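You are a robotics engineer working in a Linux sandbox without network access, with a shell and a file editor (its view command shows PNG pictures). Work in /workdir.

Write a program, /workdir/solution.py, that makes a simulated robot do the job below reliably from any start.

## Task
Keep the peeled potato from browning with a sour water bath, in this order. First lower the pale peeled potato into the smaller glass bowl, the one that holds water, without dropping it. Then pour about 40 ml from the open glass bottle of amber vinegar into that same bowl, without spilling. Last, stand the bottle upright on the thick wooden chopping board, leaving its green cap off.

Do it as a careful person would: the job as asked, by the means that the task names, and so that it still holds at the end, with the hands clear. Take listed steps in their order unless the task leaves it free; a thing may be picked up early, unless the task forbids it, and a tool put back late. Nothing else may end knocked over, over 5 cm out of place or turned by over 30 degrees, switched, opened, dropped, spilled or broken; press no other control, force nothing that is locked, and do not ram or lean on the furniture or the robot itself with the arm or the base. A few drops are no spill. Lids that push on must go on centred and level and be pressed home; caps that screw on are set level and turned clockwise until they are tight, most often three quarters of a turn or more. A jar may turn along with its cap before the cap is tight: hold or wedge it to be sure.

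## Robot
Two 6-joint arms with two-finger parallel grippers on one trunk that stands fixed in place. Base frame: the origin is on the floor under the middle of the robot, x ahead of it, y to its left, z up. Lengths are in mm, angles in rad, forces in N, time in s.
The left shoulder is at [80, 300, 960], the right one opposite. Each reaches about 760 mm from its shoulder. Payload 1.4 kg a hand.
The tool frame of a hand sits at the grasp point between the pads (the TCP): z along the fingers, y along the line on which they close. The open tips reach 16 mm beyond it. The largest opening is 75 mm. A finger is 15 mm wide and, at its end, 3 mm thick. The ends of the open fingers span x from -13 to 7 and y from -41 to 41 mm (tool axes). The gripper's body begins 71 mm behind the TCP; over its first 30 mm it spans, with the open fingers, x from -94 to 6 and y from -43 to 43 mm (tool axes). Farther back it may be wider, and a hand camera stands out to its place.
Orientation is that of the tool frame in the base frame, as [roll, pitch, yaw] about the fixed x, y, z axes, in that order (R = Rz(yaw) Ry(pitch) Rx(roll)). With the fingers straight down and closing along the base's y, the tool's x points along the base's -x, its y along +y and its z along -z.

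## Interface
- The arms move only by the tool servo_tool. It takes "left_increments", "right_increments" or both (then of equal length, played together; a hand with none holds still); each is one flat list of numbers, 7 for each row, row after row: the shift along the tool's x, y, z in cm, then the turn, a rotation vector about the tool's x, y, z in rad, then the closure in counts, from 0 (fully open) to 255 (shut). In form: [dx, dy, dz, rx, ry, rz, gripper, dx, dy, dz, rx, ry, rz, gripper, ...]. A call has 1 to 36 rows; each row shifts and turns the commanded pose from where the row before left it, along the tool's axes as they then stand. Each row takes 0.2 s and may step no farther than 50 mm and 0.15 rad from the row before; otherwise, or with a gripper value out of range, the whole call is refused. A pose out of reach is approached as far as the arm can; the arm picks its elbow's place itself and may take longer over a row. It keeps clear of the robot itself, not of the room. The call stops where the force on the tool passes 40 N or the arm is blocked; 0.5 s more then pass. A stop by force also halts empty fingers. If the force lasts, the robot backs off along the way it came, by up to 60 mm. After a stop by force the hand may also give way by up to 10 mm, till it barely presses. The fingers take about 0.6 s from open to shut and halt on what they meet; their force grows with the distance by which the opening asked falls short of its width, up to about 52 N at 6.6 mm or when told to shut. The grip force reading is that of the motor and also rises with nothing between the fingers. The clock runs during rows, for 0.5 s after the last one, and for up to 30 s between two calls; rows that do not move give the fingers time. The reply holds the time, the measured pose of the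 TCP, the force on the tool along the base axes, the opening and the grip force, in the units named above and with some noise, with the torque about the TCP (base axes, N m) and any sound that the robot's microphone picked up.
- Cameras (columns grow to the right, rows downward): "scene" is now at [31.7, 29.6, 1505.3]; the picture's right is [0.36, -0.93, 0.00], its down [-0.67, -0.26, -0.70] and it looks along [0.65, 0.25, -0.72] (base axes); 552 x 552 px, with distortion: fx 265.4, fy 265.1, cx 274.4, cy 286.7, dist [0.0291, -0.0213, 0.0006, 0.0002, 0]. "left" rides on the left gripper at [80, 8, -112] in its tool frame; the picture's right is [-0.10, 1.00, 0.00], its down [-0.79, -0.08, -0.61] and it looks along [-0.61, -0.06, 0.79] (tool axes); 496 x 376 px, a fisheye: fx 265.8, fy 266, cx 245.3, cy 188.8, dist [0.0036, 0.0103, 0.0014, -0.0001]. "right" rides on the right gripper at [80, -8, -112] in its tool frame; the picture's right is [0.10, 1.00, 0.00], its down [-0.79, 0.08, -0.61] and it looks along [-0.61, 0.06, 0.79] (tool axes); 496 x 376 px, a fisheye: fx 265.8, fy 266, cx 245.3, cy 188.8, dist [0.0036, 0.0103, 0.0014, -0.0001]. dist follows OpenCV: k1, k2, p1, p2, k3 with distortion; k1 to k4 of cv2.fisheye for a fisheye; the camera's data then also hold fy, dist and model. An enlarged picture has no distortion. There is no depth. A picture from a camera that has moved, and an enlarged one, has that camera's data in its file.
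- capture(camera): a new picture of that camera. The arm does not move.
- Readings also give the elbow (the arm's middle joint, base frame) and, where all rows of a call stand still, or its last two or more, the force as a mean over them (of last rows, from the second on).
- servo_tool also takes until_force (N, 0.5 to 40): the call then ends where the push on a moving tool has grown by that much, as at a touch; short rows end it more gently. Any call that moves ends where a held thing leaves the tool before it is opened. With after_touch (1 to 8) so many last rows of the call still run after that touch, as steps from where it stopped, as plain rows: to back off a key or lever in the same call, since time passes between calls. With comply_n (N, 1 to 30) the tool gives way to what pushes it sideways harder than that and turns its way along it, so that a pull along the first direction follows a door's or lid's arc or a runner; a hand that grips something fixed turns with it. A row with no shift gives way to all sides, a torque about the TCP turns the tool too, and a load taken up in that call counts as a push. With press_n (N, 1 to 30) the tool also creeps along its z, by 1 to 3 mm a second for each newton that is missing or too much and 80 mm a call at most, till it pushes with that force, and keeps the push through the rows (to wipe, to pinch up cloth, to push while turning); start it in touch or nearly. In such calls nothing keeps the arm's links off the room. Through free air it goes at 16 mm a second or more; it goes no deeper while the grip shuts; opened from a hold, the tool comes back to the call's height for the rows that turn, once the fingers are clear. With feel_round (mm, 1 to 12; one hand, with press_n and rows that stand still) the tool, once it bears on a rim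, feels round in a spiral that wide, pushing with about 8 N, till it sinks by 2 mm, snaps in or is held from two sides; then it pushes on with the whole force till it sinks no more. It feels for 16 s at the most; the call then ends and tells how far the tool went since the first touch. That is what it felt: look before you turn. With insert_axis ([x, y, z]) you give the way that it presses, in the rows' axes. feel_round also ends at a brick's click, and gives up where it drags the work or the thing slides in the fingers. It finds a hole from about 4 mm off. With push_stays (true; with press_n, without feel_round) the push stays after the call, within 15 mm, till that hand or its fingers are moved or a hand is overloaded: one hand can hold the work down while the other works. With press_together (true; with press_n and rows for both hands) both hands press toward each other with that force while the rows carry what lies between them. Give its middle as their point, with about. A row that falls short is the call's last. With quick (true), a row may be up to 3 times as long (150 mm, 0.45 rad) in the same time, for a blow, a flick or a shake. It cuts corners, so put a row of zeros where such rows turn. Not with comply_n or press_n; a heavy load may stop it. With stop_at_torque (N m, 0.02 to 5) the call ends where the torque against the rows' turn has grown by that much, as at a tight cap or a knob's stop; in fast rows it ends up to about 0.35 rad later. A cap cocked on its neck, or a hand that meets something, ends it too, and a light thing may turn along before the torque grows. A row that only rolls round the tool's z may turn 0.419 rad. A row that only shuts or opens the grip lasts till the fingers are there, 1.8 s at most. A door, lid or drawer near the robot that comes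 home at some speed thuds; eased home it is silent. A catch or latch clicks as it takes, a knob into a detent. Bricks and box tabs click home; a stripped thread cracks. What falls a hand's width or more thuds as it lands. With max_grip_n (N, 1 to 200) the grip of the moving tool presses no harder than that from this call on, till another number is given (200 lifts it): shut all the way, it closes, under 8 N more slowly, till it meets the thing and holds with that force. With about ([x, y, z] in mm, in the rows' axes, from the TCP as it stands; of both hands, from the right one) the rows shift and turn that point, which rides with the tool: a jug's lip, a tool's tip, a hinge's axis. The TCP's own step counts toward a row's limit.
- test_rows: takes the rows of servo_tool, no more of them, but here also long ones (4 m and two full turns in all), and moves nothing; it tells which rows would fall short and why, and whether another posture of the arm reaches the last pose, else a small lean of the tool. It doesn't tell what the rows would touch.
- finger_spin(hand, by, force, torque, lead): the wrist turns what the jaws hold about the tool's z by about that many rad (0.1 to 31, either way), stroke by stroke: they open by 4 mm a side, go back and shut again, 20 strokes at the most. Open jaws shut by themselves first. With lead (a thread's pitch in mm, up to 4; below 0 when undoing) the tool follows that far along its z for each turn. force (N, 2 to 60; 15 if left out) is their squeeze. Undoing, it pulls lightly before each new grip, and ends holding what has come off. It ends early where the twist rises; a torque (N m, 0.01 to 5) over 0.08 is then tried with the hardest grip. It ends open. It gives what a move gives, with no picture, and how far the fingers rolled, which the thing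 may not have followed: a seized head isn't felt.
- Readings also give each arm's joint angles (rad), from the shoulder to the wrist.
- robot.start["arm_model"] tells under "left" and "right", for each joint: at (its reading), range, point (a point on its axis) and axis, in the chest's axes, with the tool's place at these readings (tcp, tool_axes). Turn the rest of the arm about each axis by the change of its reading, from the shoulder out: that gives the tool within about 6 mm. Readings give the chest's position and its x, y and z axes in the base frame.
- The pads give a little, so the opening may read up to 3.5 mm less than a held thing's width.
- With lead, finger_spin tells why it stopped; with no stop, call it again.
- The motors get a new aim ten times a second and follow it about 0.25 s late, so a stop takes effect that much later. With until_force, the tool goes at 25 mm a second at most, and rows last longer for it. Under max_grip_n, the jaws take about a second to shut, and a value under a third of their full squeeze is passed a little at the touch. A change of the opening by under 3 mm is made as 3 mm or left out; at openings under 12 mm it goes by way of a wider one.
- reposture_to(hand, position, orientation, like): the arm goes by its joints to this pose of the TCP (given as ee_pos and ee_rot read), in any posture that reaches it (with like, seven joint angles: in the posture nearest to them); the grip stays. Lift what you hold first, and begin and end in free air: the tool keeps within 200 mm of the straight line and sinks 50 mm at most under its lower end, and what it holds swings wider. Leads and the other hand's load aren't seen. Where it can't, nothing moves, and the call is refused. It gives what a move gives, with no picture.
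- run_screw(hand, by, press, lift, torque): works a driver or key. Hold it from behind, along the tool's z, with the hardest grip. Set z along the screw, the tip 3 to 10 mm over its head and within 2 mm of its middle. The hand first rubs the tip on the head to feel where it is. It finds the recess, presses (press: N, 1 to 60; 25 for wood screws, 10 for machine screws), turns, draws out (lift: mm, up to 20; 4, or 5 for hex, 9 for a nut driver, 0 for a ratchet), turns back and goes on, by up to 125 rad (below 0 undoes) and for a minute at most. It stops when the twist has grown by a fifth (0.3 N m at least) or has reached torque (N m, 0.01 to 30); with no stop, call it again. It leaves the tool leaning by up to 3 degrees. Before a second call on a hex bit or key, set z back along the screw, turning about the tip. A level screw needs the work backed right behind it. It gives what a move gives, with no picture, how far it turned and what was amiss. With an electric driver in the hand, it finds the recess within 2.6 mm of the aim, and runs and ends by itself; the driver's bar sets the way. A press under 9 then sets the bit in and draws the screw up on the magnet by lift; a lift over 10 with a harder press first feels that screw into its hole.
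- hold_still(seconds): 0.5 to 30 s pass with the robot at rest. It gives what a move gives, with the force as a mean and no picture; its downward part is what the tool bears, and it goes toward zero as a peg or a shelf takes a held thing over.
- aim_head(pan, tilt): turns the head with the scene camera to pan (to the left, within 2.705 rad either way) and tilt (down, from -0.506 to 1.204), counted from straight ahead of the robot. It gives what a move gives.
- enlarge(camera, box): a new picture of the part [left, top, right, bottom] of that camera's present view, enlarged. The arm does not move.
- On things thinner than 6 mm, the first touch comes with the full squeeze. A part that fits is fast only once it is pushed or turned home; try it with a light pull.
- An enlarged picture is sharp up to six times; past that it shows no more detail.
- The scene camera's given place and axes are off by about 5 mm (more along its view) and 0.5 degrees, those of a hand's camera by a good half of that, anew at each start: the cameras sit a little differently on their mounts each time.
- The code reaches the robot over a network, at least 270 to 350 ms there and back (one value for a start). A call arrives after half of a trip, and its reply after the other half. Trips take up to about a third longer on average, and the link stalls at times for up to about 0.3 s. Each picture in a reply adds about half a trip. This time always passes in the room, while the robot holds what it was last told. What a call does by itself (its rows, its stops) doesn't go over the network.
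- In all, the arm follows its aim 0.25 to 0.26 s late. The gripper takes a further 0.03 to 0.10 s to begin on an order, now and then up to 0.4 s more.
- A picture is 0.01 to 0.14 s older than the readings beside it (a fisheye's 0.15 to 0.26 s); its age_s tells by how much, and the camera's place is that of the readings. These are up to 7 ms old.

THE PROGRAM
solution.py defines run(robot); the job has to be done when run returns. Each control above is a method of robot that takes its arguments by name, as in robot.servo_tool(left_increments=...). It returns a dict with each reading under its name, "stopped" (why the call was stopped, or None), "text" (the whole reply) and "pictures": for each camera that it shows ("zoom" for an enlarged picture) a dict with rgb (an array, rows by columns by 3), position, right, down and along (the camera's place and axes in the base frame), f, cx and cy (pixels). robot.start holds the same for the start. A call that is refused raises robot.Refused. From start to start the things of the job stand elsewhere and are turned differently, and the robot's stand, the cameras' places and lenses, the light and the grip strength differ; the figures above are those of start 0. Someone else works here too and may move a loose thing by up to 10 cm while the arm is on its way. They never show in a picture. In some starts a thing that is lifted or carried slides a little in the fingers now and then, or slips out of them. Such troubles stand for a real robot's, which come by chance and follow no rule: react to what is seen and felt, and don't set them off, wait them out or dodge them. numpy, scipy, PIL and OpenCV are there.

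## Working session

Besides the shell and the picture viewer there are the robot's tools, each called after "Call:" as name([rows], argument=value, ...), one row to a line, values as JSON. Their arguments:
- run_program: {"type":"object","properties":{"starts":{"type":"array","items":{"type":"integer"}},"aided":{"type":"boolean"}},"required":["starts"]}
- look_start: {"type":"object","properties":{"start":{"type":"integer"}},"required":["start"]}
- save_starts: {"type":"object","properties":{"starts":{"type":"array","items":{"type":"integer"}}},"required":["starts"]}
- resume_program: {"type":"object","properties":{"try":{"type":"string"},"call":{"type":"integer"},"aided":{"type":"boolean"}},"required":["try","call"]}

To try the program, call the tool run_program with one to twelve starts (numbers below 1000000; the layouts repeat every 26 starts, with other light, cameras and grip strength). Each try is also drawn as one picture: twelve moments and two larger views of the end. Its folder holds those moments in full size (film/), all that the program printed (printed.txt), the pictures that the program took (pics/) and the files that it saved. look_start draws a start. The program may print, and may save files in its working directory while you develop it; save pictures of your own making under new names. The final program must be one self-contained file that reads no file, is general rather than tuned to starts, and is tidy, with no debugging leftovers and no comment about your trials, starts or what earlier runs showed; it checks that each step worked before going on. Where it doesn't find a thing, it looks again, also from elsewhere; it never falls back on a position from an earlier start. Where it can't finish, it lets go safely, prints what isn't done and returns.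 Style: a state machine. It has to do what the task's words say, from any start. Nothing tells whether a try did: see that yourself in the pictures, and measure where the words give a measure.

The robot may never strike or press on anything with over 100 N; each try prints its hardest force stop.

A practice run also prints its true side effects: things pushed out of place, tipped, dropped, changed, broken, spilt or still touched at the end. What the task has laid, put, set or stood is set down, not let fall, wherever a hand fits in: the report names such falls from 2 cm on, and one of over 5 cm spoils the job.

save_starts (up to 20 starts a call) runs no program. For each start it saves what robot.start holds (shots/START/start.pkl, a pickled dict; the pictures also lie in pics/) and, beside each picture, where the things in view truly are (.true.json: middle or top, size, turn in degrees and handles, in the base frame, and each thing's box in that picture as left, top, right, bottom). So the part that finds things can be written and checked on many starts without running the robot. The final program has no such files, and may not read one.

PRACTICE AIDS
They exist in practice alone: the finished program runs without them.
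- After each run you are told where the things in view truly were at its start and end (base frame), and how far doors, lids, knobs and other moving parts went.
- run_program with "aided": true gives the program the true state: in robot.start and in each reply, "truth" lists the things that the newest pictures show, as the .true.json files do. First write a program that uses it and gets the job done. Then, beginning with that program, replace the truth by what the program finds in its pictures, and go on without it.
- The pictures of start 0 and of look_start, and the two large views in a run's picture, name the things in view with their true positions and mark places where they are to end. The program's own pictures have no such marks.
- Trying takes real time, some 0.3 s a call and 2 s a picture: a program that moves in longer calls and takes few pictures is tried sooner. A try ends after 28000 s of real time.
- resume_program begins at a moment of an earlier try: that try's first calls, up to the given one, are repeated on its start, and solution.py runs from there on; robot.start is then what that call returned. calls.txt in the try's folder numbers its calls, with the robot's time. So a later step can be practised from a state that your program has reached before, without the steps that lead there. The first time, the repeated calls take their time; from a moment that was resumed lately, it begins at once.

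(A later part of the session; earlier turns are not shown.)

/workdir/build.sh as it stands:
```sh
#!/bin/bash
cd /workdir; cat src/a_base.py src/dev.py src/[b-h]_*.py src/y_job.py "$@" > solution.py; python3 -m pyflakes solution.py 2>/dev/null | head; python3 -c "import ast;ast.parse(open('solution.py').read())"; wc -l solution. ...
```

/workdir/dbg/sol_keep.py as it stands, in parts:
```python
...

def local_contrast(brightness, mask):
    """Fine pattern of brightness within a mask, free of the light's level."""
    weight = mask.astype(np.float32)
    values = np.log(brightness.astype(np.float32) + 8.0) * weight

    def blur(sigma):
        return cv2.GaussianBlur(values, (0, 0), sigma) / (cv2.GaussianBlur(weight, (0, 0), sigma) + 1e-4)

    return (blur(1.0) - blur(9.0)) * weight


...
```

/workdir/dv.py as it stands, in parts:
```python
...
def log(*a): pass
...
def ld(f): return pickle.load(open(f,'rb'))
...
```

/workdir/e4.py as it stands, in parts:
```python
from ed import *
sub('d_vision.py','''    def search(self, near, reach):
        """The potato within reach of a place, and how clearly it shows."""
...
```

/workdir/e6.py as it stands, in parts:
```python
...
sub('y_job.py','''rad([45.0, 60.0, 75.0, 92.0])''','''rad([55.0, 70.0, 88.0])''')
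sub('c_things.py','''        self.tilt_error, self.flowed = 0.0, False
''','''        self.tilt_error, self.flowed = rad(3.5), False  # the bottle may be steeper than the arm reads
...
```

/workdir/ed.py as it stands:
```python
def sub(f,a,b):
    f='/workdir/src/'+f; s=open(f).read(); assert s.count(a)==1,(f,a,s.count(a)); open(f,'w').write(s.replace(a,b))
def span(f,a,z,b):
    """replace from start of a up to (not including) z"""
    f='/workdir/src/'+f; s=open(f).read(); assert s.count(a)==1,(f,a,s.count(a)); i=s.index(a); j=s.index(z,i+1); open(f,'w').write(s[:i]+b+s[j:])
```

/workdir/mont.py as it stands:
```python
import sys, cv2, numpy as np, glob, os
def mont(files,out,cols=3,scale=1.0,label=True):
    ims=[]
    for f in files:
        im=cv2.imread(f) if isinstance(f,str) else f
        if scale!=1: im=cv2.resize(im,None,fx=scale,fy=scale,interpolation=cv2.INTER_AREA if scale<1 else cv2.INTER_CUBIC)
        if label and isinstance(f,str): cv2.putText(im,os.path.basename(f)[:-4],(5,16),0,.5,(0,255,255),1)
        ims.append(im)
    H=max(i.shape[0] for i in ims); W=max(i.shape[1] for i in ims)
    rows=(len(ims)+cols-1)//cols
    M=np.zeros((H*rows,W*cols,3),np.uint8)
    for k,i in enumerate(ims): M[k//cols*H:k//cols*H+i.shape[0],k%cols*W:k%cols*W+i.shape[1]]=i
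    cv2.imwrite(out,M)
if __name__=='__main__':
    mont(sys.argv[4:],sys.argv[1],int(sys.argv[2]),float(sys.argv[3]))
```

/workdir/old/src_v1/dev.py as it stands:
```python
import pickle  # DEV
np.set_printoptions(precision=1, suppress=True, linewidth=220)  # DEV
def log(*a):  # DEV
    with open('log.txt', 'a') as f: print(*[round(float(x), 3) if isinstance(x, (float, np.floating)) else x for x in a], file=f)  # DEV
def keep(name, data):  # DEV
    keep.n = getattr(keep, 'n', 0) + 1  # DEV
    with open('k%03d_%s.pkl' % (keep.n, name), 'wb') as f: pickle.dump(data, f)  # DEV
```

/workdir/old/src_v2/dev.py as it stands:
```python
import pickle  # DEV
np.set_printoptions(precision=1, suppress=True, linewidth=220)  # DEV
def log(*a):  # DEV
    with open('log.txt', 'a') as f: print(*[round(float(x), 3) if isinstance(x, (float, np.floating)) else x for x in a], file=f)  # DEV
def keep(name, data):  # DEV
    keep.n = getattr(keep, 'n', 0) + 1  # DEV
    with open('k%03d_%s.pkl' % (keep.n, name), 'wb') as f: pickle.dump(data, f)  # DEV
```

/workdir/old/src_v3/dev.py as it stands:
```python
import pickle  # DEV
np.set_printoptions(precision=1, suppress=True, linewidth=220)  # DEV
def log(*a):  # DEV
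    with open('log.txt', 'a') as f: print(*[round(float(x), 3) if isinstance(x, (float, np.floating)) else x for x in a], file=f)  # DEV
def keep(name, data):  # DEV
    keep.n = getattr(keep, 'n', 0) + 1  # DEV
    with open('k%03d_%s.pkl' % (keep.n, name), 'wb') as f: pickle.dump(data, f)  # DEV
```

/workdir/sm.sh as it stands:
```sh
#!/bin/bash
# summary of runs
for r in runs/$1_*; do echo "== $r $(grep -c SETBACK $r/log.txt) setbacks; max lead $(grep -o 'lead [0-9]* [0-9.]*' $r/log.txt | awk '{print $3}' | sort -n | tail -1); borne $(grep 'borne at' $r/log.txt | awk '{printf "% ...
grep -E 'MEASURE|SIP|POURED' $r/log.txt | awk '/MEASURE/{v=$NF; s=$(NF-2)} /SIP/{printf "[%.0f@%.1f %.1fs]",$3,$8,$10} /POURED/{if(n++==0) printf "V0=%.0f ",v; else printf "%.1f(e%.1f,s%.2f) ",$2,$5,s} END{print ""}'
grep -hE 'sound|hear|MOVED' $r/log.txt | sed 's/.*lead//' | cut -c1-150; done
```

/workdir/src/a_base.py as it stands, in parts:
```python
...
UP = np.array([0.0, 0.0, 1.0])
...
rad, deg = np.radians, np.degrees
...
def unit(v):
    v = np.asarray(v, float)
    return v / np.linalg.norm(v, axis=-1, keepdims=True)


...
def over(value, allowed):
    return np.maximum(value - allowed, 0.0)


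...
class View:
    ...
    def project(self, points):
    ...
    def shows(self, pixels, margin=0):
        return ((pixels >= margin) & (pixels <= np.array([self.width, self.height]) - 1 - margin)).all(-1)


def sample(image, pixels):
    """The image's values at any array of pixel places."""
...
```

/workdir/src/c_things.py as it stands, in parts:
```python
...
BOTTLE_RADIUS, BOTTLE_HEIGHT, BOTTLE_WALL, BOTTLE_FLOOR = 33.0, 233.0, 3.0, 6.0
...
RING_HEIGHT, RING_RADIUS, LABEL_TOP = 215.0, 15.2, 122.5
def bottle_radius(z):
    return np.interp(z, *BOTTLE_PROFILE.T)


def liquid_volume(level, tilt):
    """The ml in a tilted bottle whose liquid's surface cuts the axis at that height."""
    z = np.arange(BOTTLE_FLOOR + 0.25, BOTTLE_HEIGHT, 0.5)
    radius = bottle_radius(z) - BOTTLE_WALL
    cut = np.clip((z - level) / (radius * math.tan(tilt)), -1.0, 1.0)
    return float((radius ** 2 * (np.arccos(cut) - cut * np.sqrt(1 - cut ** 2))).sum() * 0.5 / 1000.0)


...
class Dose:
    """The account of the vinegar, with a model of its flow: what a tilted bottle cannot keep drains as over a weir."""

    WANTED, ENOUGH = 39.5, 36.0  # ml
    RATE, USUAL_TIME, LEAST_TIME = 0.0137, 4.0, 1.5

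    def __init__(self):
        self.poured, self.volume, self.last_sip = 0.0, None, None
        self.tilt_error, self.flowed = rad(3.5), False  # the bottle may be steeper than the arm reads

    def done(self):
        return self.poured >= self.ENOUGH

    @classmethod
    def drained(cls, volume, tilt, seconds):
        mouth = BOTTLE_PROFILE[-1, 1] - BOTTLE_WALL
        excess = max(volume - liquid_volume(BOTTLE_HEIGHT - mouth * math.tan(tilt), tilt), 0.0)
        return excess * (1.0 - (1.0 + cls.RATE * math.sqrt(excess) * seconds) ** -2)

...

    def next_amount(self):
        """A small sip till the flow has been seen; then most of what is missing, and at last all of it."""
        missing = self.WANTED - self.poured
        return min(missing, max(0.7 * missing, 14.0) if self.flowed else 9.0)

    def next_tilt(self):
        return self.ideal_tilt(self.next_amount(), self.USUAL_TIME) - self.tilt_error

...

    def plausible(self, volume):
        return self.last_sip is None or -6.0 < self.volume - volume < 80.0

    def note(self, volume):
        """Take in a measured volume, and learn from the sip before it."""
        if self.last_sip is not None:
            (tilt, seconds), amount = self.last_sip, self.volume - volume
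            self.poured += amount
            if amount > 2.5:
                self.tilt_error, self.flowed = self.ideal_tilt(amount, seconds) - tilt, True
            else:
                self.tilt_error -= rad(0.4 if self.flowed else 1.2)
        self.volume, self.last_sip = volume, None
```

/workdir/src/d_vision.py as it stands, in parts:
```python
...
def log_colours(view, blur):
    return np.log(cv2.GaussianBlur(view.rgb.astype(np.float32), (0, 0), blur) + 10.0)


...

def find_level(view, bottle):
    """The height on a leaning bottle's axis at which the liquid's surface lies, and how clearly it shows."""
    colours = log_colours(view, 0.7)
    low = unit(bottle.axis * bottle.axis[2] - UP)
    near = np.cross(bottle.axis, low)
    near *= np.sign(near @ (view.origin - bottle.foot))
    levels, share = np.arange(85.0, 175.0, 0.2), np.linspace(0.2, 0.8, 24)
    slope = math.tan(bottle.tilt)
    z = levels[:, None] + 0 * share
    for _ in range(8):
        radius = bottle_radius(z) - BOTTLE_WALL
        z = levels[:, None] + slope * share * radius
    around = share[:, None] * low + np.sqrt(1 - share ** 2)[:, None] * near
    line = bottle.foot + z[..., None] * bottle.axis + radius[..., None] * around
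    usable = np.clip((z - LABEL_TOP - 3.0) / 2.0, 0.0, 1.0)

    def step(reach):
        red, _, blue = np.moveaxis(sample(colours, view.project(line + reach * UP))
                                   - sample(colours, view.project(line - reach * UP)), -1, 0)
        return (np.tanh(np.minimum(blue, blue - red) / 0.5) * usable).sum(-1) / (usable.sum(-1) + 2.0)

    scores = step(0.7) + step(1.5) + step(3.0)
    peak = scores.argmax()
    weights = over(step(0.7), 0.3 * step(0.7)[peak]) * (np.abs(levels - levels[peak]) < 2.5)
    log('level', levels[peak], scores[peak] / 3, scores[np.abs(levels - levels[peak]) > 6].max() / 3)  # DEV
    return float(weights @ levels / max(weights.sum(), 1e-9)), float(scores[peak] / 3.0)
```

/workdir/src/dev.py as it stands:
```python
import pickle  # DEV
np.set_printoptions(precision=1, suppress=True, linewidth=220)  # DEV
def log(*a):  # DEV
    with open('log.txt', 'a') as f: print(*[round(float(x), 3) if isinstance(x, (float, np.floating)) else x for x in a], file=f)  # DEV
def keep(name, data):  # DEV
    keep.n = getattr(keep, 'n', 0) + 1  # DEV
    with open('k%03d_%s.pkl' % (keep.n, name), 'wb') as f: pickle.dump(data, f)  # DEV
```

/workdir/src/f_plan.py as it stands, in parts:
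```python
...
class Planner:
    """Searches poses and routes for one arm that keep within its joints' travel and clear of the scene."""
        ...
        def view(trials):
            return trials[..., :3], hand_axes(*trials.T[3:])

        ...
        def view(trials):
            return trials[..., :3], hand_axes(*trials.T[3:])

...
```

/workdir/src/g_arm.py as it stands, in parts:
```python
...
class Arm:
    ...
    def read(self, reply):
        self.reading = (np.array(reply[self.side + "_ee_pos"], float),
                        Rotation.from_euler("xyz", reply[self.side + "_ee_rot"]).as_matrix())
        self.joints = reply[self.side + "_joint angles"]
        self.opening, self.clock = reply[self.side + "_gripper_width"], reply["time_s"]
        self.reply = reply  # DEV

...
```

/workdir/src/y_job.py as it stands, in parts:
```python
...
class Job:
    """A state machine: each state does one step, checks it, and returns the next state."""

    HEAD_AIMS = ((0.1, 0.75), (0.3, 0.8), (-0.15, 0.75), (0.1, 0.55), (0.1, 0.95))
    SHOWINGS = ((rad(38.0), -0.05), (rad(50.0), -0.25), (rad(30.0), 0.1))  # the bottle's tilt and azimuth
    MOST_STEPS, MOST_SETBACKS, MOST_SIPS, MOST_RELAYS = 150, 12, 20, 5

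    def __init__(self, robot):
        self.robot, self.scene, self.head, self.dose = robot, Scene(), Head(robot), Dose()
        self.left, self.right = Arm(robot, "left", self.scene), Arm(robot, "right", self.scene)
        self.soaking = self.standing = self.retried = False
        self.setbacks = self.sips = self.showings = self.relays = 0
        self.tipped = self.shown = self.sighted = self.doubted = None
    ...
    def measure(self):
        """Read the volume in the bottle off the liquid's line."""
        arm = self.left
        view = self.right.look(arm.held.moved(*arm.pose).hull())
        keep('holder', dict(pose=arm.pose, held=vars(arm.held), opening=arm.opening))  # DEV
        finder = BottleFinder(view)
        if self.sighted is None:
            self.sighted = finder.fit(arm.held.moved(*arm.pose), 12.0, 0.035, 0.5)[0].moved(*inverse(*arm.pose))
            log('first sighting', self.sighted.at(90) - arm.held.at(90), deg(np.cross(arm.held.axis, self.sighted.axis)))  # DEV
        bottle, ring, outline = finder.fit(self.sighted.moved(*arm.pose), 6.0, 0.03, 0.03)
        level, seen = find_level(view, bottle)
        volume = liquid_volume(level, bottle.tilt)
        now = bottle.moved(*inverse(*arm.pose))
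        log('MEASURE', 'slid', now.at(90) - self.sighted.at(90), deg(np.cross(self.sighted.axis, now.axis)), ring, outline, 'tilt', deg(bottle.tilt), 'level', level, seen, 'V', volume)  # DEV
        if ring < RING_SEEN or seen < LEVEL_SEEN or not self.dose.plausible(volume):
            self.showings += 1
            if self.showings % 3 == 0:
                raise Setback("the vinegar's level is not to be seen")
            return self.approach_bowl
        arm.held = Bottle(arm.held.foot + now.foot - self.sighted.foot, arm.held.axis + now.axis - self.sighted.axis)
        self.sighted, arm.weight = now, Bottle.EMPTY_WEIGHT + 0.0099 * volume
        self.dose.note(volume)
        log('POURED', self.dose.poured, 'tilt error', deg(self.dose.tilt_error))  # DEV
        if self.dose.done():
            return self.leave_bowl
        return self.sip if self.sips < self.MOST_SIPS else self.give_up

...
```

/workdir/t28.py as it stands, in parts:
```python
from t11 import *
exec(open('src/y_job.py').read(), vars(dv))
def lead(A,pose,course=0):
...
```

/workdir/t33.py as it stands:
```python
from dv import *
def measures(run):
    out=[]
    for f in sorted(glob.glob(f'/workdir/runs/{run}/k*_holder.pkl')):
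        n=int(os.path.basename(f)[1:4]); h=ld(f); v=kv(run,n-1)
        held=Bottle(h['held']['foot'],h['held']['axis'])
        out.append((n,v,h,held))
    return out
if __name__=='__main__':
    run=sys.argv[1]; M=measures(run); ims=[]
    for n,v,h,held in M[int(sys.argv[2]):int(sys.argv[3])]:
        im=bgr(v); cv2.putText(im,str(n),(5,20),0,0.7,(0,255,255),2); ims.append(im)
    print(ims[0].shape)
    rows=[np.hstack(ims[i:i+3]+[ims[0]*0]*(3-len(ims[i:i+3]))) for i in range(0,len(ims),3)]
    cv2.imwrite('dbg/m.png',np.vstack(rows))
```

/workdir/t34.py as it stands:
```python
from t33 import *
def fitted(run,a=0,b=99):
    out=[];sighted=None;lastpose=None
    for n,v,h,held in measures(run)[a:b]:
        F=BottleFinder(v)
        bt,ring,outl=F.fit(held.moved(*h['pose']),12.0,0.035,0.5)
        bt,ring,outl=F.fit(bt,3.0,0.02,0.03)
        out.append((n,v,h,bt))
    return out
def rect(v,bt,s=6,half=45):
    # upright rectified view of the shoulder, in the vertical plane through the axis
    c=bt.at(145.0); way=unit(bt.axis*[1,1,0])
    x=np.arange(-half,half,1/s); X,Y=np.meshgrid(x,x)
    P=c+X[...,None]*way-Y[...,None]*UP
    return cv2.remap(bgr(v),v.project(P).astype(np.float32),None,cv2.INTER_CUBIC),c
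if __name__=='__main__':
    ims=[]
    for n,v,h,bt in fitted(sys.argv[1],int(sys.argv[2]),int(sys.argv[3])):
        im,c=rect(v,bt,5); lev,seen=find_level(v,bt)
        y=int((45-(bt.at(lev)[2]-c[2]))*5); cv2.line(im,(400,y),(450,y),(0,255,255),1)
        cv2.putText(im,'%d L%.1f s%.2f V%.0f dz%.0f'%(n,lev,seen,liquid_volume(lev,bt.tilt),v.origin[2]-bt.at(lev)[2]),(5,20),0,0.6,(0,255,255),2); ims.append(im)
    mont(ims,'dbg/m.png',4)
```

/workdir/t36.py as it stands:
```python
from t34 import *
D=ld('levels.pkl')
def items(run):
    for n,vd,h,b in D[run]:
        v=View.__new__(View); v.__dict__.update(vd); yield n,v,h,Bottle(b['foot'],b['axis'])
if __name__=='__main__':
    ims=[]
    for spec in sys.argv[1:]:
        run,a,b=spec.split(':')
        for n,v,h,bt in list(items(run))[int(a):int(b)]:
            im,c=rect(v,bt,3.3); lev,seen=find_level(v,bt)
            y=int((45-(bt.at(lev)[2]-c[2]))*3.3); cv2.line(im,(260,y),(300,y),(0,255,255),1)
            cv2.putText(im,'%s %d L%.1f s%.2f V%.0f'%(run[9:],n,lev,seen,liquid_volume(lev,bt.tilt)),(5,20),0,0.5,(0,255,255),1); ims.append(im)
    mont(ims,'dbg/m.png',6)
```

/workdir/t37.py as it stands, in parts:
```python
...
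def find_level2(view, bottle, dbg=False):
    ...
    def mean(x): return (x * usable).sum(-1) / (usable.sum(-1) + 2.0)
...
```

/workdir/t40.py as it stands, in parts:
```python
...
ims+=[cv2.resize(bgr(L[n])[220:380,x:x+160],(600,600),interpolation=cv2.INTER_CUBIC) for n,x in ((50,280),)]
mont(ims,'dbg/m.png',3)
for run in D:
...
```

```bash
cd /workdir && cat > t43.py <<'E'
from dv import *
S=ld('sips.pkl')
from functools import lru_cache
T=np.arange(60,89.9,0.1); K=np.array([liquid_volume(233-9.9*math.tan(rad(t)),rad(t)) for t in T])
def drained(V,t,s,rate,pw,dt,slope):
    kept=np.interp(80+(t-80)*slope,T,K); e=max(V-kept,0)
    if e<=0: return 0
    s=max(s+dt,0.1)
    if abs(pw)<1e-3: return e*(1-math.exp(-rate*5*s))
    return e*(1-(1+rate*5*(e/25)**pw*s*pw*2)**(-1/pw)) if pw>0 else 0
def cur(V,t,s): return Dose.drained(V,rad(t),s)
def inv(f,V,a,s): return brentq(lambda t:f(V,t,s)-a,60,89.8)
def evalu(f,show=False):
    res=[]
    for run,sips in S.items():
        err=None; o=run
        for V,t,s,V2,d in sips:
            a=V-V2
            if err is not None:
                p=f(V,t+err,s); res.append(a-p); o+=' [%.0f/%.0f]'%(p,a)
            if a>4.5: err=inv(f,V,a,s)-t; o+=' e%.1f'%err
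        if show: print(o)
    return np.array(res)
r=evalu(cur,True); print(r.mean(),r.std())
for rate in (0.01,0.0137,0.02,0.03):
  for dt in (-0.7,0,1,2):
    print(rate,dt,[ '%.1f/%.1f'%(r.mean(),np.sqrt((r**2).mean())) for slope in (0.5,0.7,1.0) for r in [evalu(lambda V,t,s:drained(V,t,s,rate,0.5,dt,slope))]])
E
python3 t43.py
```

```text
013_start0 e-1.5 [17/16] e-1.5
013_start1 e-0.5 [15/3] [33/27] e-1.0 [12/2] [12/9] e-1.2
013_start10 e-0.7 [17/11] e-1.3
026_start36 e2.0 [16/7] e1.3 [5/6] e1.4
026_start7 e-2.3 [13/13] e-2.4 [3/2]
029_start30 e1.4 [20/22] e1.5
029_start45 e0.9 [13/12] e0.8 [7/5] e0.6
029_start47 e-4.3 [24/34] e-3.6 [19/5] e-4.8
031_start42 e2.5 [8/1] [17/-3] [36/2] [42/3]
031_start44 e2.6 [28/22] e2.1 [18/23] e2.4
031_start55 e0.7 [15/4] [19/8] e-0.1 [18/19] e0.1 [5/4]
031_start61 e-1.5 [12/21] e-0.7 [5/-0] [11/9] e-0.9
031_start64 e-0.2 [19/14] e-0.5 [15/20] e-0.2 [9/2]
031_start73 e3.0 [8/-1] [14/1]
-6.165741551571991 10.132401496335364Traceback (most recent call last):
  File "/workdir/t43.py", line 27, in <module>
    print(rate,dt,[ '%.1f/%.1f'%(r.mean(),np.sqrt((r**2).mean())) for slope in (0.5,0.7,1.0) for r in [evalu(lambda V,t,s:drained(V,t,s,rate,0.5,dt,slope))]])
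                                                                                                       ~~~~~^^^^^^^^^^^^^^^^^^^^^^^^^^^^^^^^^^^^^^^^^^^^^^^
  File "/workdir/t43.py", line 21, in evalu
    if a>4.5: err=inv(f,V,a,s)-t; o+=' e%.1f'%err
                  ~~~^^^^^^^^^
  File "/workdir/t43.py", line 12, in inv
    def inv(f,V,a,s): return brentq(lambda t:f(V,t,s)-a,60,89.8)
                             ~~~~~~^^^^^^^^^^^^^^^^^^^^^^^^^^^^^
    r = _zeros._brentq(f, a, b, xtol, rtol, maxiter, args, full_output, disp)
ValueError: f(a) and f(b) must have different signs
```

```bash
cd /workdir && cat > t44.py <<'E'
from t37 import *
ims=[]
for run,ns in (('031_start42',(26,29,41,50)),('031_start73',(26,29)),('031_start64',None),('029_start47',None),('031_start61',(47,))):
  for n,v,h,bt in items(run):
    lev,seen,sec,sh,am,(levels,C)=find_level2(v,bt,True)
    if ns and n not in ns: continue
    if not ns and not 320<liquid_volume(lev,bt.tilt)<352: continue
    strip=np.clip(np.exp(C[(levels>lev-14)&(levels<lev+8)])-10,0,255)[::-1,:,::-1].astype(np.uint8)
    im=cv2.resize(strip,(300,400)); cv2.putText(im,'%s %d V%.0f'%(run[9:],n,liquid_volume(lev,bt.tilt)),(5,20),0,0.6,(0,255,255),2); ims.append(im)
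mont(ims,'dbg/m.png',6)
E
python3 t44.py
```

```text
(no output)
```

View /workdir/dbg/m.png

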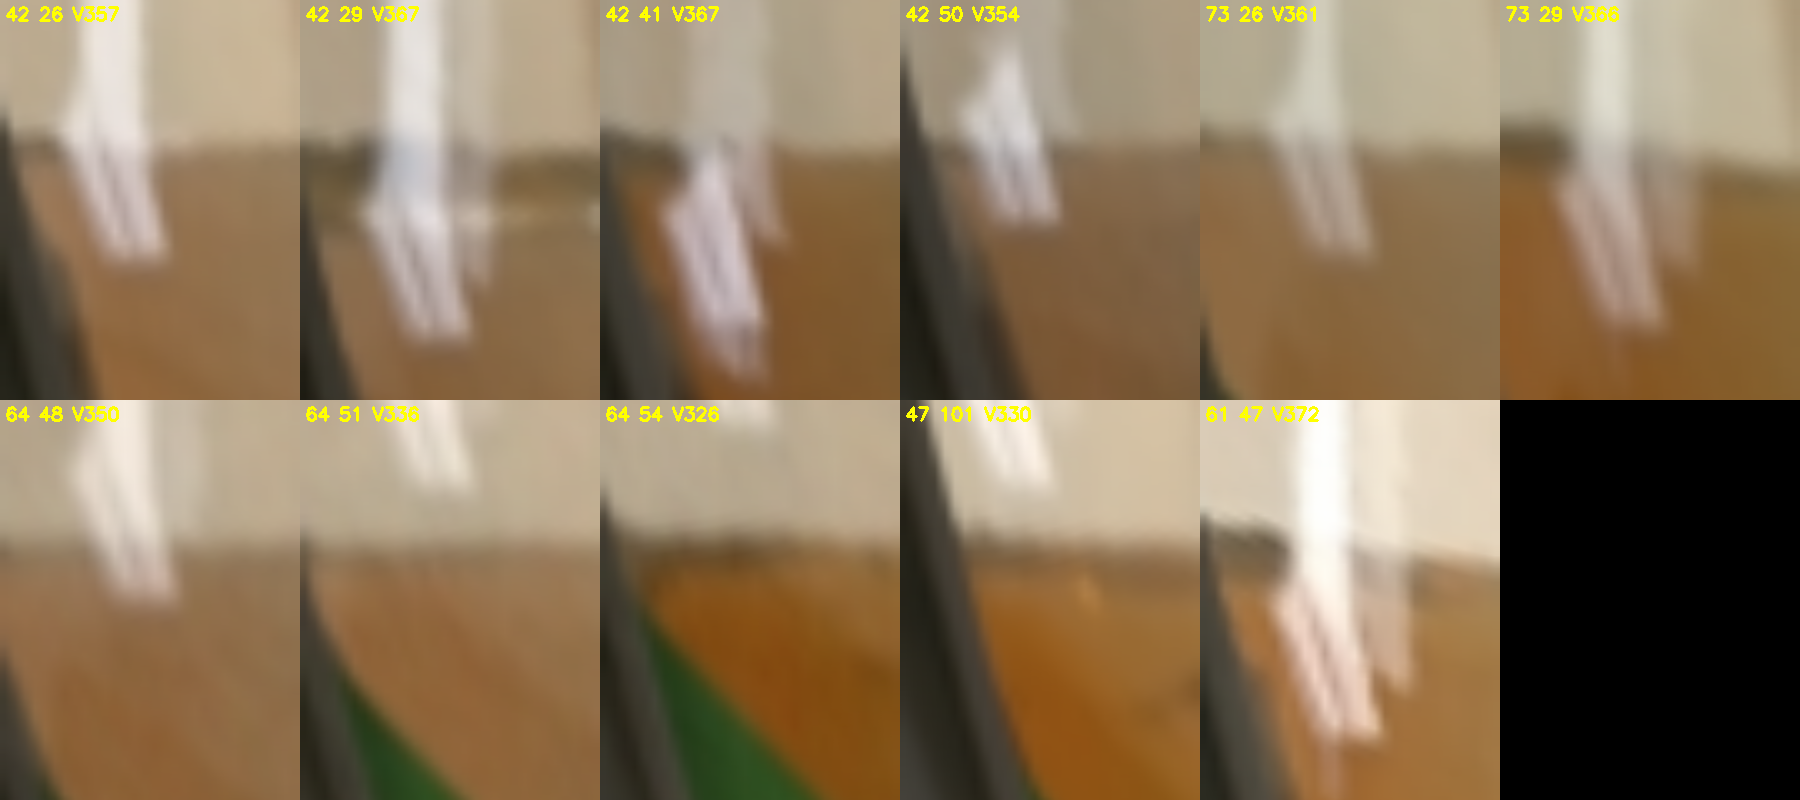

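```bash
cd /workdir && cat ed.py && python3 - <<'E'
from ed import *
span('d_vision.py','def find_level(view, bottle):','def local_contrast','''def find_level(view, bottle):
    """The height on a leaning bottle's axis at which the liquid's surface lies, and how clearly it shows."""
    colours = log_colours(view, 0.6)
    low = unit(bottle.axis * bottle.axis[2] - UP)
    near = np.cross(bottle.axis, low)
    near *= np.sign(near @ (view.origin - bottle.foot))
    levels, share = np.arange(85.0, 185.0, 0.1), np.linspace(0.1, 0.85, 30)
    z = levels[:, None] + 0 * share
    for _ in range(8):
        radius = bottle_radius(z) - BOTTLE_WALL
        z = levels[:, None] + math.tan(bottle.tilt) * share * radius
    around = share[:, None] * low + np.sqrt(1 - share ** 2)[:, None] * near
    lines = bottle.foot + z[..., None] * bottle.axis + radius[..., None] * around
    usable = np.clip((z - LABEL_TOP - 3.0) / 2.0, 0.0, 1.0)

    def step(above, below):
        """By how much red and blue are brighter above each line than below it."""
        change = sample(colours, view.project(lines + above * UP)) - sample(colours, view.project(lines - below * UP))
        return change[..., 0], change[..., 2]

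    def mean(values):
        return over((np.tanh(values) * usable).sum(-1) / (usable.sum(-1) + 2.0), 0.0)

    red, blue = step(2.0, 2.0)
    sharp = mean(step(0.6, 0.6)[1] / 0.25)
    scores = np.sqrt(sharp * mean(np.minimum(blue, 2.0 * (blue - red)) / 0.3))
    peak = scores.argmax()
    weights = over(sharp, 0.6 * sharp[peak]) * (np.abs(levels - levels[peak]) < 2.0)
    level = float(weights @ levels / max(weights.sum(), 1e-9))

    # Churned liquid stands higher than it is; it shows by a deeper amber or by a dark band at its top.
    amber = sample(colours[..., 0] - colours[..., 2], view.project(lines))
    deep = (z > LABEL_TOP + 2.5) & (z < LABEL_TOP + 8.5) & (share > 0.4)
    depth = np.percentile(amber[deep], 75) - np.median(amber[np.abs(levels - levels[peak] - 8.0) < 4.0])
    band = np.median(step(2.0, 1.5)[0][peak, -20:])
    log('level', level, scores[peak], scores[np.abs(levels - levels[peak]) > 3].max(), 'depth', depth, 'band', band)  # DEV
    return level - 4.0 * bool(depth > 0.9 or band > 0.42), float(scores[peak])


''')
E
cat > t45.py <<'E'
from t36 import *
import dv
last=[]
dv.__dict__['log']=lambda *a: last.append(a)
for run in D:
    if run<'012': continue
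    s=run+': '
    for n,v,h,bt in list(items(run))[:20]:
        lev,seen=find_level(v,bt); a=last[-1]
        s+='%.0f(%.2f %.2f) '%(liquid_volume(lev,bt.tilt),a[5],a[7])
    print(s)
E
python3 t45.py
```

```text
def sub(f,a,b):
    f='/workdir/src/'+f; s=open(f).read(); assert s.count(a)==1,(f,a,s.count(a)); open(f,'w').write(s.replace(a,b))
def span(f,a,z,b):
    """replace from start of a up to (not including) z"""
    f='/workdir/src/'+f; s=open(f).read(); assert s.count(a)==1,(f,a,s.count(a)); i=s.index(a); j=s.index(z,i+1); open(f,'w').write(s[:i]+b+s[j:])Traceback (most recent call last):
  File "<stdin>", line 2, in <module>
  File "/workdir/ed.py", line 5, in span
    f='/workdir/src/'+f; s=open(f).read(); assert s.count(a)==1,(f,a,s.count(a)); i=s.index(a); j=s.index(z,i+1); open(f,'w').write(s[:i]+b+s[j:])
                                                                                                  ~~~~~~~^^^^^^^
ValueError: substring not found
Traceback (most recent call last):
  File "/workdir/t45.py", line 10, in <module>
    s+='%.0f(%.2f %.2f) '%(liquid_volume(lev,bt.tilt),a[5],a[7])
                                                      ~^^^
IndexError: tuple index out of range
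```

```bash
cd /workdir && python3 - <<'E'
s=open('src/d_vision.py').read(); i=s.index('def find_level(view, bottle):')
open('src/d_vision.py','w').write(s[:i]+'''def find_level(view, bottle):
    """The height on a leaning bottle's axis at which the liquid's surface lies, and how clearly it shows."""
    colours = log_colours(view, 0.6)
    low = unit(bottle.axis * bottle.axis[2] - UP)
    near = np.cross(bottle.axis, low)
    near *= np.sign(near @ (view.origin - bottle.foot))
    levels, share = np.arange(85.0, 185.0, 0.1), np.linspace(0.1, 0.85, 30)
    z = levels[:, None] + 0 * share
    for _ in range(8):
        radius = bottle_radius(z) - BOTTLE_WALL
        z = levels[:, None] + math.tan(bottle.tilt) * share * radius
    around = share[:, None] * low + np.sqrt(1 - share ** 2)[:, None] * near
    lines = bottle.foot + z[..., None] * bottle.axis + radius[..., None] * around
    usable = np.clip((z - LABEL_TOP - 3.0) / 2.0, 0.0, 1.0)

    def step(above, below):
        """By how much red and blue are brighter above each line than below it."""
        change = sample(colours, view.project(lines + above * UP)) - sample(colours, view.project(lines - below * UP))
        return change[..., 0], change[..., 2]

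    def mean(values):
        return over((np.tanh(values) * usable).sum(-1) / (usable.sum(-1) + 2.0), 0.0)

    red, blue = step(2.0, 2.0)
    sharp = mean(step(0.6, 0.6)[1] / 0.25)
    scores = np.sqrt(sharp * mean(np.minimum(blue, 2.0 * (blue - red)) / 0.3))
    peak = scores.argmax()
    weights = over(sharp, 0.6 * sharp[peak]) * (np.abs(levels - levels[peak]) < 2.0)
    level = float(weights @ levels / max(weights.sum(), 1e-9))

    # Churned liquid stands higher than it is; it shows by a deeper amber or by a dark band at its top.
    amber = sample(colours[..., 0] - colours[..., 2], view.project(lines))
    deep = (z > LABEL_TOP + 2.5) & (z < LABEL_TOP + 8.5) & (share > 0.4)
    depth = np.percentile(amber[deep], 75) - np.median(amber[np.abs(levels - levels[peak] - 4.0) < 6.0][-80:])
    band = np.median(step(2.0, 1.5)[0][peak, -20:])
    log('level', level, scores[peak], scores[np.abs(levels - levels[peak]) > 3].max(), 'depth', depth, 'band', band)  # DEV
    return level - 4.0 * bool(depth > 0.9 or band > 0.42), float(scores[peak])
''')
E
python3 t45.py
```

```text
012_start2: 358(0.60 0.25) 349(0.61 0.25) 328(0.59 0.23) 315(0.53 0.24) 
013_start0: 361(0.49 0.20) 359(0.51 0.23) 356(0.51 0.23) 337(0.52 0.22) 321(0.47 0.23) 
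013_start1: 359(0.58 0.27) 354(0.59 0.27) 351(0.58 0.27) 324(0.58 0.24) 322(0.56 0.26) 314(0.53 0.27) 
013_start10: 360(0.56 0.25) 360(0.56 0.25) 331(0.55 0.25) 320(0.52 0.25) 
013_start7: 360(0.57 0.24) 
026_start12: 357(0.65 0.28) 
026_start3: 360(0.54 0.25) 
026_start36: 354(0.58 0.24) 331(0.58 0.22) 324(0.56 0.23) 318(0.53 0.24) 
026_start7: 360(0.57 0.24) 360(0.57 0.24) 358(0.57 0.24) 340(0.58 0.25) 327(0.54 0.25) 326(0.54 0.25) 
029_start29: 356(0.51 0.25) 358(0.51 0.25) 357(0.50 0.24) 358(0.50 0.26) 352(0.51 0.25) 357(0.49 0.26) 
029_start30: 360(0.61 0.25) 343(0.62 0.26) 321(0.57 0.23) 
029_start38: 352(0.62 0.27) 356(0.62 0.25) 358(0.62 0.25) 360(0.60 0.26) 358(0.63 0.29) 
029_start45: 355(0.61 0.24) 356(0.60 0.25) 337(0.61 0.23) 325(0.59 0.22) 320(0.57 0.23) 
029_start47: 356(0.58 0.27) 359(0.57 0.28) 356(0.59 0.29) 360(0.58 0.27) 354(0.57 0.27) 320(1.40 0.36) 315(0.49 0.22) 
031_start42: 357(0.57 0.26) 367(0.64 0.37) 359(0.57 0.26) 360(0.42 0.19) 357(0.53 0.19) 357(1.27 0.23) 360(1.25 0.21) 358(1.25 0.19) 354(0.53 0.20) 357(0.56 0.25) 350(0.44 0.19) 354(0.53 0.20) 356(0.57 0.25) 355(0.44 0.20) 356(0.52 0.20) 357(0.55 0.25) 354(0.44 0.19) 357(0.51 0.20) 358(0.55 0.25) 356(0.49 0.20) 
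031_start44: 356(0.43 0.27) 356(0.45 0.26) 344(0.48 0.26) 322(1.16 0.33) 299(0.39 0.24) 
031_start55: 357(0.60 0.27) 356(0.61 0.26) 356(0.61 0.26) 351(1.44 0.34) 347(0.60 0.27) 340(0.60 0.27) 320(0.55 0.26) 316(0.55 0.26) 
031_start61: 359(0.54 0.24) 361(0.54 0.25) 359(0.55 0.25) 360(0.54 0.25) 363(1.36 0.30) 359(0.55 0.25) 357(0.64 0.25) 357(0.50 0.19) 357(0.55 0.26) 355(0.64 0.24) 358(0.51 0.19) 353(0.60 0.25) 345(0.60 0.25) 324(0.58 0.21) 324(0.58 0.22) 315(0.54 0.22) 
031_start64: 358(0.61 0.21) 359(0.60 0.24) 357(0.61 0.23) 359(0.61 0.24) 350(0.62 0.25) 336(0.60 0.21) 316(1.41 0.28) 314(0.53 0.25) 
031_start73: 361(0.61 0.26) 357(1.50 0.31) 358(1.51 0.37) 356(0.64 0.26) 357(0.69 0.23) 361(0.51 0.22) 357(0.63 0.26) 359(0.68 0.22) 365(0.47 0.22) 359(0.64 0.27) 355(0.66 0.23) 358(0.57 0.22) 358(0.63 0.26) 356(0.67 0.24) 358(0.56 0.23) 356(0.64 0.26) 358(0.70 0.26) 357(0.56 0.22) 358(0.64 0.24) 357(0.70 0.25) 
```

```bash
cd /workdir && python3 - <<'E'
from ed import *
sub('d_vision.py','np.median(amber[np.abs(levels - levels[peak] - 4.0) < 6.0][-80:])','np.median(amber[peak:peak + 120])')
sub('d_vision.py','band > 0.42','band > 0.34')
span('c_things.py','    WANTED, ENOUGH','    def done','''    WANTED, ENOUGH = 39.5, 36.0  # ml
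    RATE, USUAL_TIME, LEAST_TIME = 0.0137, 4.0, 1.5

    def __init__(self):
        self.poured, self.volume, self.last_sip, self.doubted = 0.0, None, None, math.inf
        self.tilt_error, self.flowed = rad(3.5), False  # the bottle may be steeper than the arm reads

''')
span('c_things.py','    def next_amount','    def next_tilt','''    def next_amount(self):
        """A small sip till the flow has been seen; then the greater part of what is missing, and at last all of it."""
        missing = self.WANTED - self.poured
        return min(missing, max(0.65 * missing, 7.0) if self.flowed else 9.0)

''')
span('c_things.py','    def plausible','    def note','''    def believes(self, volume):
        """A volume that the last sip can hardly explain counts only when it is read twice."""
        believed = self.last_sip is None or -6.0 < self.volume - volume < 40.0 or abs(volume - self.doubted) < 6.0
        self.doubted = math.inf if believed else volume
        return believed

''')
sub('c_things.py','if amount > 2.5:','if amount > 4.0:')
sub('y_job.py','self.dose.plausible(volume)','self.dose.believes(volume)')
sub('y_job.py','SHOWINGS = ((rad(38.0), -0.05), (rad(50.0), -0.25), (rad(30.0), 0.1))','SHOWINGS = ((rad(38.0), -0.05), (rad(33.0), 0.1), (rad(50.0), -0.15))')
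E
grep -n "tilt_error -=" src/c_things.py; python3 t45.py | tail -4
cat > src/x7.py <<'E'


_pour=Planner.pour
def pour_beside(self, held, tilts):
    f=_pour(self,held,tilts)
    def g(t):
        p,R=f(t); return p+np.array([-40.,-150.,0.]),R
    return g
Planner.pour=pour_beside
E
```

```text
174:                self.tilt_error -= rad(0.4 if self.flowed else 1.2)
031_start55: 357(0.60 0.27) 356(0.60 0.26) 356(0.61 0.26) 351(1.44 0.34) 347(0.60 0.27) 340(0.60 0.27) 320(0.55 0.26) 316(0.54 0.26) 
031_start61: 359(0.54 0.24) 361(0.54 0.25) 359(0.55 0.25) 360(0.54 0.25) 363(1.36 0.30) 359(0.55 0.25) 357(0.64 0.25) 357(0.50 0.19) 357(0.55 0.26) 355(0.64 0.24) 358(0.51 0.19) 353(0.60 0.25) 345(0.60 0.25) 324(0.58 0.21) 324(0.57 0.22) 315(0.53 0.22) 
031_start64: 358(0.61 0.21) 359(0.60 0.24) 357(0.61 0.23) 359(0.61 0.24) 350(0.61 0.25) 336(0.59 0.21) 316(1.40 0.28) 314(0.53 0.25) 
031_start73: 361(0.61 0.26) 357(1.50 0.31) 358(1.50 0.37) 356(0.64 0.26) 357(0.68 0.23) 361(0.51 0.22) 357(0.63 0.26) 359(0.66 0.22) 365(0.47 0.22) 359(0.64 0.27) 355(0.60 0.23) 358(0.57 0.22) 358(0.63 0.26) 356(0.60 0.24) 358(0.56 0.23) 356(0.64 0.26) 358(0.65 0.26) 357(0.56 0.22) 358(0.64 0.24) 357(0.65 0.25) 
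```

```bash
cd /workdir && ./build.sh src/x7.py
```

```text
1823 solution.py
```

Call:
run_program(starts=[44,42], aided=true)

```text
start 44: the program ran to its end; ended at 585 s after 191 calls; force stops 0; side effects: none; picture: runs/035_start44/film.png
truly, at the start (base frame, mm): peeled potato middle [528.0, 104.0, 983.0], turned -24.0 degrees; glass water bowl middle [540.0, 268.0, 1003.0], turned 90.0 degrees; vinegar bottle middle [552.0, 4.0, 1038.0], turned 102.0 degrees; chopping board middle [540.0, 278.0, 940.0], turned 90.0 degrees; saucepan lid middle [442.0, -602.0, 1035.0], turned -70.0 degrees; saucepan middle [470.0, -680.0, 969.0], turned -70.0 degrees; potato middle [552.0, 605.0, 1008.0], turned -175.0 degrees; potato middle [525.0, 657.0, 997.0], turned 33.0 degrees
truly, at the end (base frame, mm): glass water bowl middle [540.0, 268.0, 1003.0], turned 90.0 degrees; vinegar bottle middle [374.0, -147.0, 1038.0], turned 25.0 degrees; chopping board middle [541.0, 278.0, 940.0], turned 90.0 degrees; saucepan lid middle [442.0, -602.0, 1035.0], turned -70.0 degrees; saucepan middle [470.0, -680.0, 969.0], turned -70.0 degrees; potato middle [552.0, 605.0, 1008.0], turned -175.0 degrees; potato middle [525.0, 657.0, 997.0], turned 33.0 degrees; potato middle [527.0, 720.0, 976.0], turned 84.0 degrees; potato middle [625.0, 616.0, 992.0], turned 46.0 degrees; large glass bowl middle [592.0, 684.0, 979.0], turned 90.0 degrees; woven placemat middle [559.0, 714.0, 921.0], its own corners [[799.0, 519.0, 921.0], [799.0, 909.0, 921.0], [319.0, 909.0, 921.0], [319.0, 519.0, 921.0]], 100% lying open; potato middle [603.0, 706.0, 1003.0], turned -178.0 degrees; potato middle [572.0, 773.0, 1022.0], turned -175.0 degrees; potato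 middle [598.0, 756.0, 976.0], turned -172.0 degrees; potato middle [639.0, 689.0, 954.0], turned 95.0 degrees
Not done: pouring the vinegar; standing the bottle on the board (-3 ml poured).

start 42: the program ran to its end; ended at 245 s after 108 calls; force stops 0; side effects: spilled 37 ml or g; something was spilt; picture: runs/035_start42/film.png
truly, at the start (base frame, mm): peeled potato middle [591.0, 112.0, 983.0], turned -178.0 degrees; glass water bowl middle [640.0, 268.0, 1003.0], turned 90.0 degrees; vinegar bottle middle [578.0, -51.0, 1038.0], turned 79.0 degrees; chopping board middle [640.0, 278.0, 940.0], turned 90.0 degrees; woven placemat middle [659.0, -152.0, 921.0], its own corners [[899.0, -347.0, 921.0], [899.0, 42.0, 921.0], [419.0, 42.0, 921.0], [419.0, -347.0, 921.0]], 100% lying open; saucepan lid middle [542.0, -602.0, 1035.0], turned -70.0 degrees; saucepan middle [570.0, -680.0, 969.0], turned -70.0 degrees; lid middle [699.0, -130.0, 929.0], turned 90.0 degrees
truly, at the end (base frame, mm): glass water bowl middle [640.0, 268.0, 1003.0], turned 90.0 degrees; vinegar bottle middle [508.0, 410.0, 1076.0], turned 115.0 degrees; chopping board middle [640.0, 278.0, 940.0], turned 90.0 degrees; saucepan lid middle [542.0, -602.0, 1035.0], turned -70.0 degrees; saucepan middle [570.0, -680.0, 969.0], turned -70.0 degrees; potato middle [625.0, 657.0, 997.0], turned 33.0 degrees; potato middle [652.0, 605.0, 1008.0], turned -175.0 degrees; potato middle [627.0, 720.0, 976.0], turned 84.0 degrees
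Done (37 ml poured).
```

```bash
cd /workdir && ./sm.sh 035; grep -E 'SETBACK|STATE' runs/035_start44/log.txt | cut -c1-100 | head -40; grep -B8 -m1 SETBACK runs/035_start44/log.txt | cut -c1-250
```

```text
== runs/035_start42 0 setbacks; max lead 0.18; borne 0 -1 ; grips 51.2 63.0 
V0=359 [9@78.2 1.5s]0.1(e2.3,s0.66) [9@79.0 3.1s]0.0(e1.1,s0.65) [9@80.2 2.9s]0.6(e-0.1,s0.65) [9@81.5 2.9s]-1.4(e-1.3,s0.56) [9@83.2 1.5s]19.4(e0.2,s0.71) [13@82.6 2.6s]29.7(e-0.1,s0.74) [7@83.7 1.5s]36.7(e-0.7,s0.79) 
== runs/035_start44 0 setbacks; max lead 0.17; borne -0 4 ; grips 52.8 63.0 
V0=354 [9@71.9 8.0s]-0.3(e2.3,s0.35) [9@71.9 8.0s]-0.8(e1.1,s0.32) [9@71.7 8.0s]-0.4(e-0.1,s0.43) [9@71.8 8.0s]-1.7(e-1.3,s0.35) [9@72.0 8.0s]-1.9(e-2.5,s0.35) [9@71.8 8.0s]-0.3(e-3.7,s0.31) [9@71.3 8.0s]-3.1(e-4.9,s0.34) [9@71.7 8.0s]-3.2(e-6.1,s0.35) [9@72.0 8.0s]-2.9(e-7.3,s0.33) [9@73.0 8.0s]9.7(e8.1,s0.32) [19@71.8 8.0s]31.7(e10.5,s0.50) [7@71.1 8.0s]-2.2(e10.1,s0.64) [27@70.0 8.0s]-2.9(e9.7,s0.63) [28@70.4 8.0s]-2.0(e9.3,s0.63) [27@70.3 8.2s]-4.3(e8.9,s0.63) [28@70.4 8.0s]-2.7(e8.5,s0.63) [27@70.4 8.0s]-3.2(e8.1,s0.63) [28@70.3 8.0s]-3.4(e7.7,s0.60) [28@70.3 8.0s]-1.7(e7.3,s0.61) [27@70.3 8.0s]-2.8(e6.9,s0.62) 
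STATE clear_view
STATE survey
STATE choose_step
STATE pick_potato
STATE lower_potato
STATE survey
STATE choose_step
STATE pick_bottle
STATE approach_bowl
STATE measure
STATE sip
STATE measure
STATE sip
STATE measure
STATE sip
STATE measure
STATE sip
STATE measure
STATE sip
STATE measure
STATE sip
STATE measure
STATE sip
STATE measure
STATE sip
STATE measure
STATE sip
STATE measure
STATE sip
STATE measure
STATE approach_bowl
STATE measure
STATE sip
STATE measure
STATE sip
STATE measure
STATE approach_bowl
STATE measure
STATE sip
STATE measure
```

```bash
cd /workdir && grep -E '^level|MEASURE' runs/035_start44/log.txt | sed -n 15,32p | cut -c1-200; python3 t34.py 035_start44 8 16
```

```text
level 135.28 0.337 0.16 depth 0.519 band 0.169
MEASURE slid [1.  0.  0.6] [-0.   0.2  0. ] 0.515 0.646 tilt 43.153 level 135.28 0.337 V 356.86
level 135.286 0.346 0.216 depth 0.513 band 0.168
MEASURE slid [ 0.2 -0.  -0.1] [-0.  -0.1  0. ] 0.504 0.656 tilt 42.845 level 135.286 0.346 V 356.959
level 135.141 0.329 0.223 depth 0.522 band 0.189
MEASURE slid [-0.1  0.   0.1] [ 0.  -0.1 -0. ] 0.5 0.656 tilt 42.782 level 135.141 0.329 V 356.63
level 115.403 0.342 0.339 depth 0.707 band 0.022
MEASURE slid [-0.8  0.1 -0.7] [-0.   0.1  0. ] 0.492 0.644 tilt 42.914 level 115.403 0.342 V 305.731
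level 129.603 0.319 0.315 depth 0.335 band 0.14
MEASURE slid [ 0.2 -0.1  0.4] [ 0.   0.5 -0.1] 0.943 0.609 tilt 37.051 level 129.603 0.319 V 344.064
level 121.247 0.496 0.382 depth 0.542 band 0.072
MEASURE slid [-0.1 -0.  -0.3] [-0.1 -0.7  0.1] 0.893 0.641 tilt 36.242 level 121.247 0.496 V 322.055
level 134.157 0.331 0.322 depth 0.337 band 0.2
MEASURE slid [-0.1 -0.  -0.1] [-0.   0.1  0. ] 0.907 0.625 tilt 36.409 level 134.157 0.331 V 355.659
level 136.993 0.643 0.282 depth 0.651 band 0.252
MEASURE slid [-0. -0.  0.] [-0.   0.1  0. ] 0.826 0.707 tilt 54.994 level 136.993 0.643 V 355.997
level 137.27 0.627 0.253 depth 0.65 band 0.222
MEASURE slid [-0.4 -0.  -0.7] [ 0.   0.2 -0. ] 0.818 0.703 tilt 54.893 level 137.27 0.627 V 356.671
```

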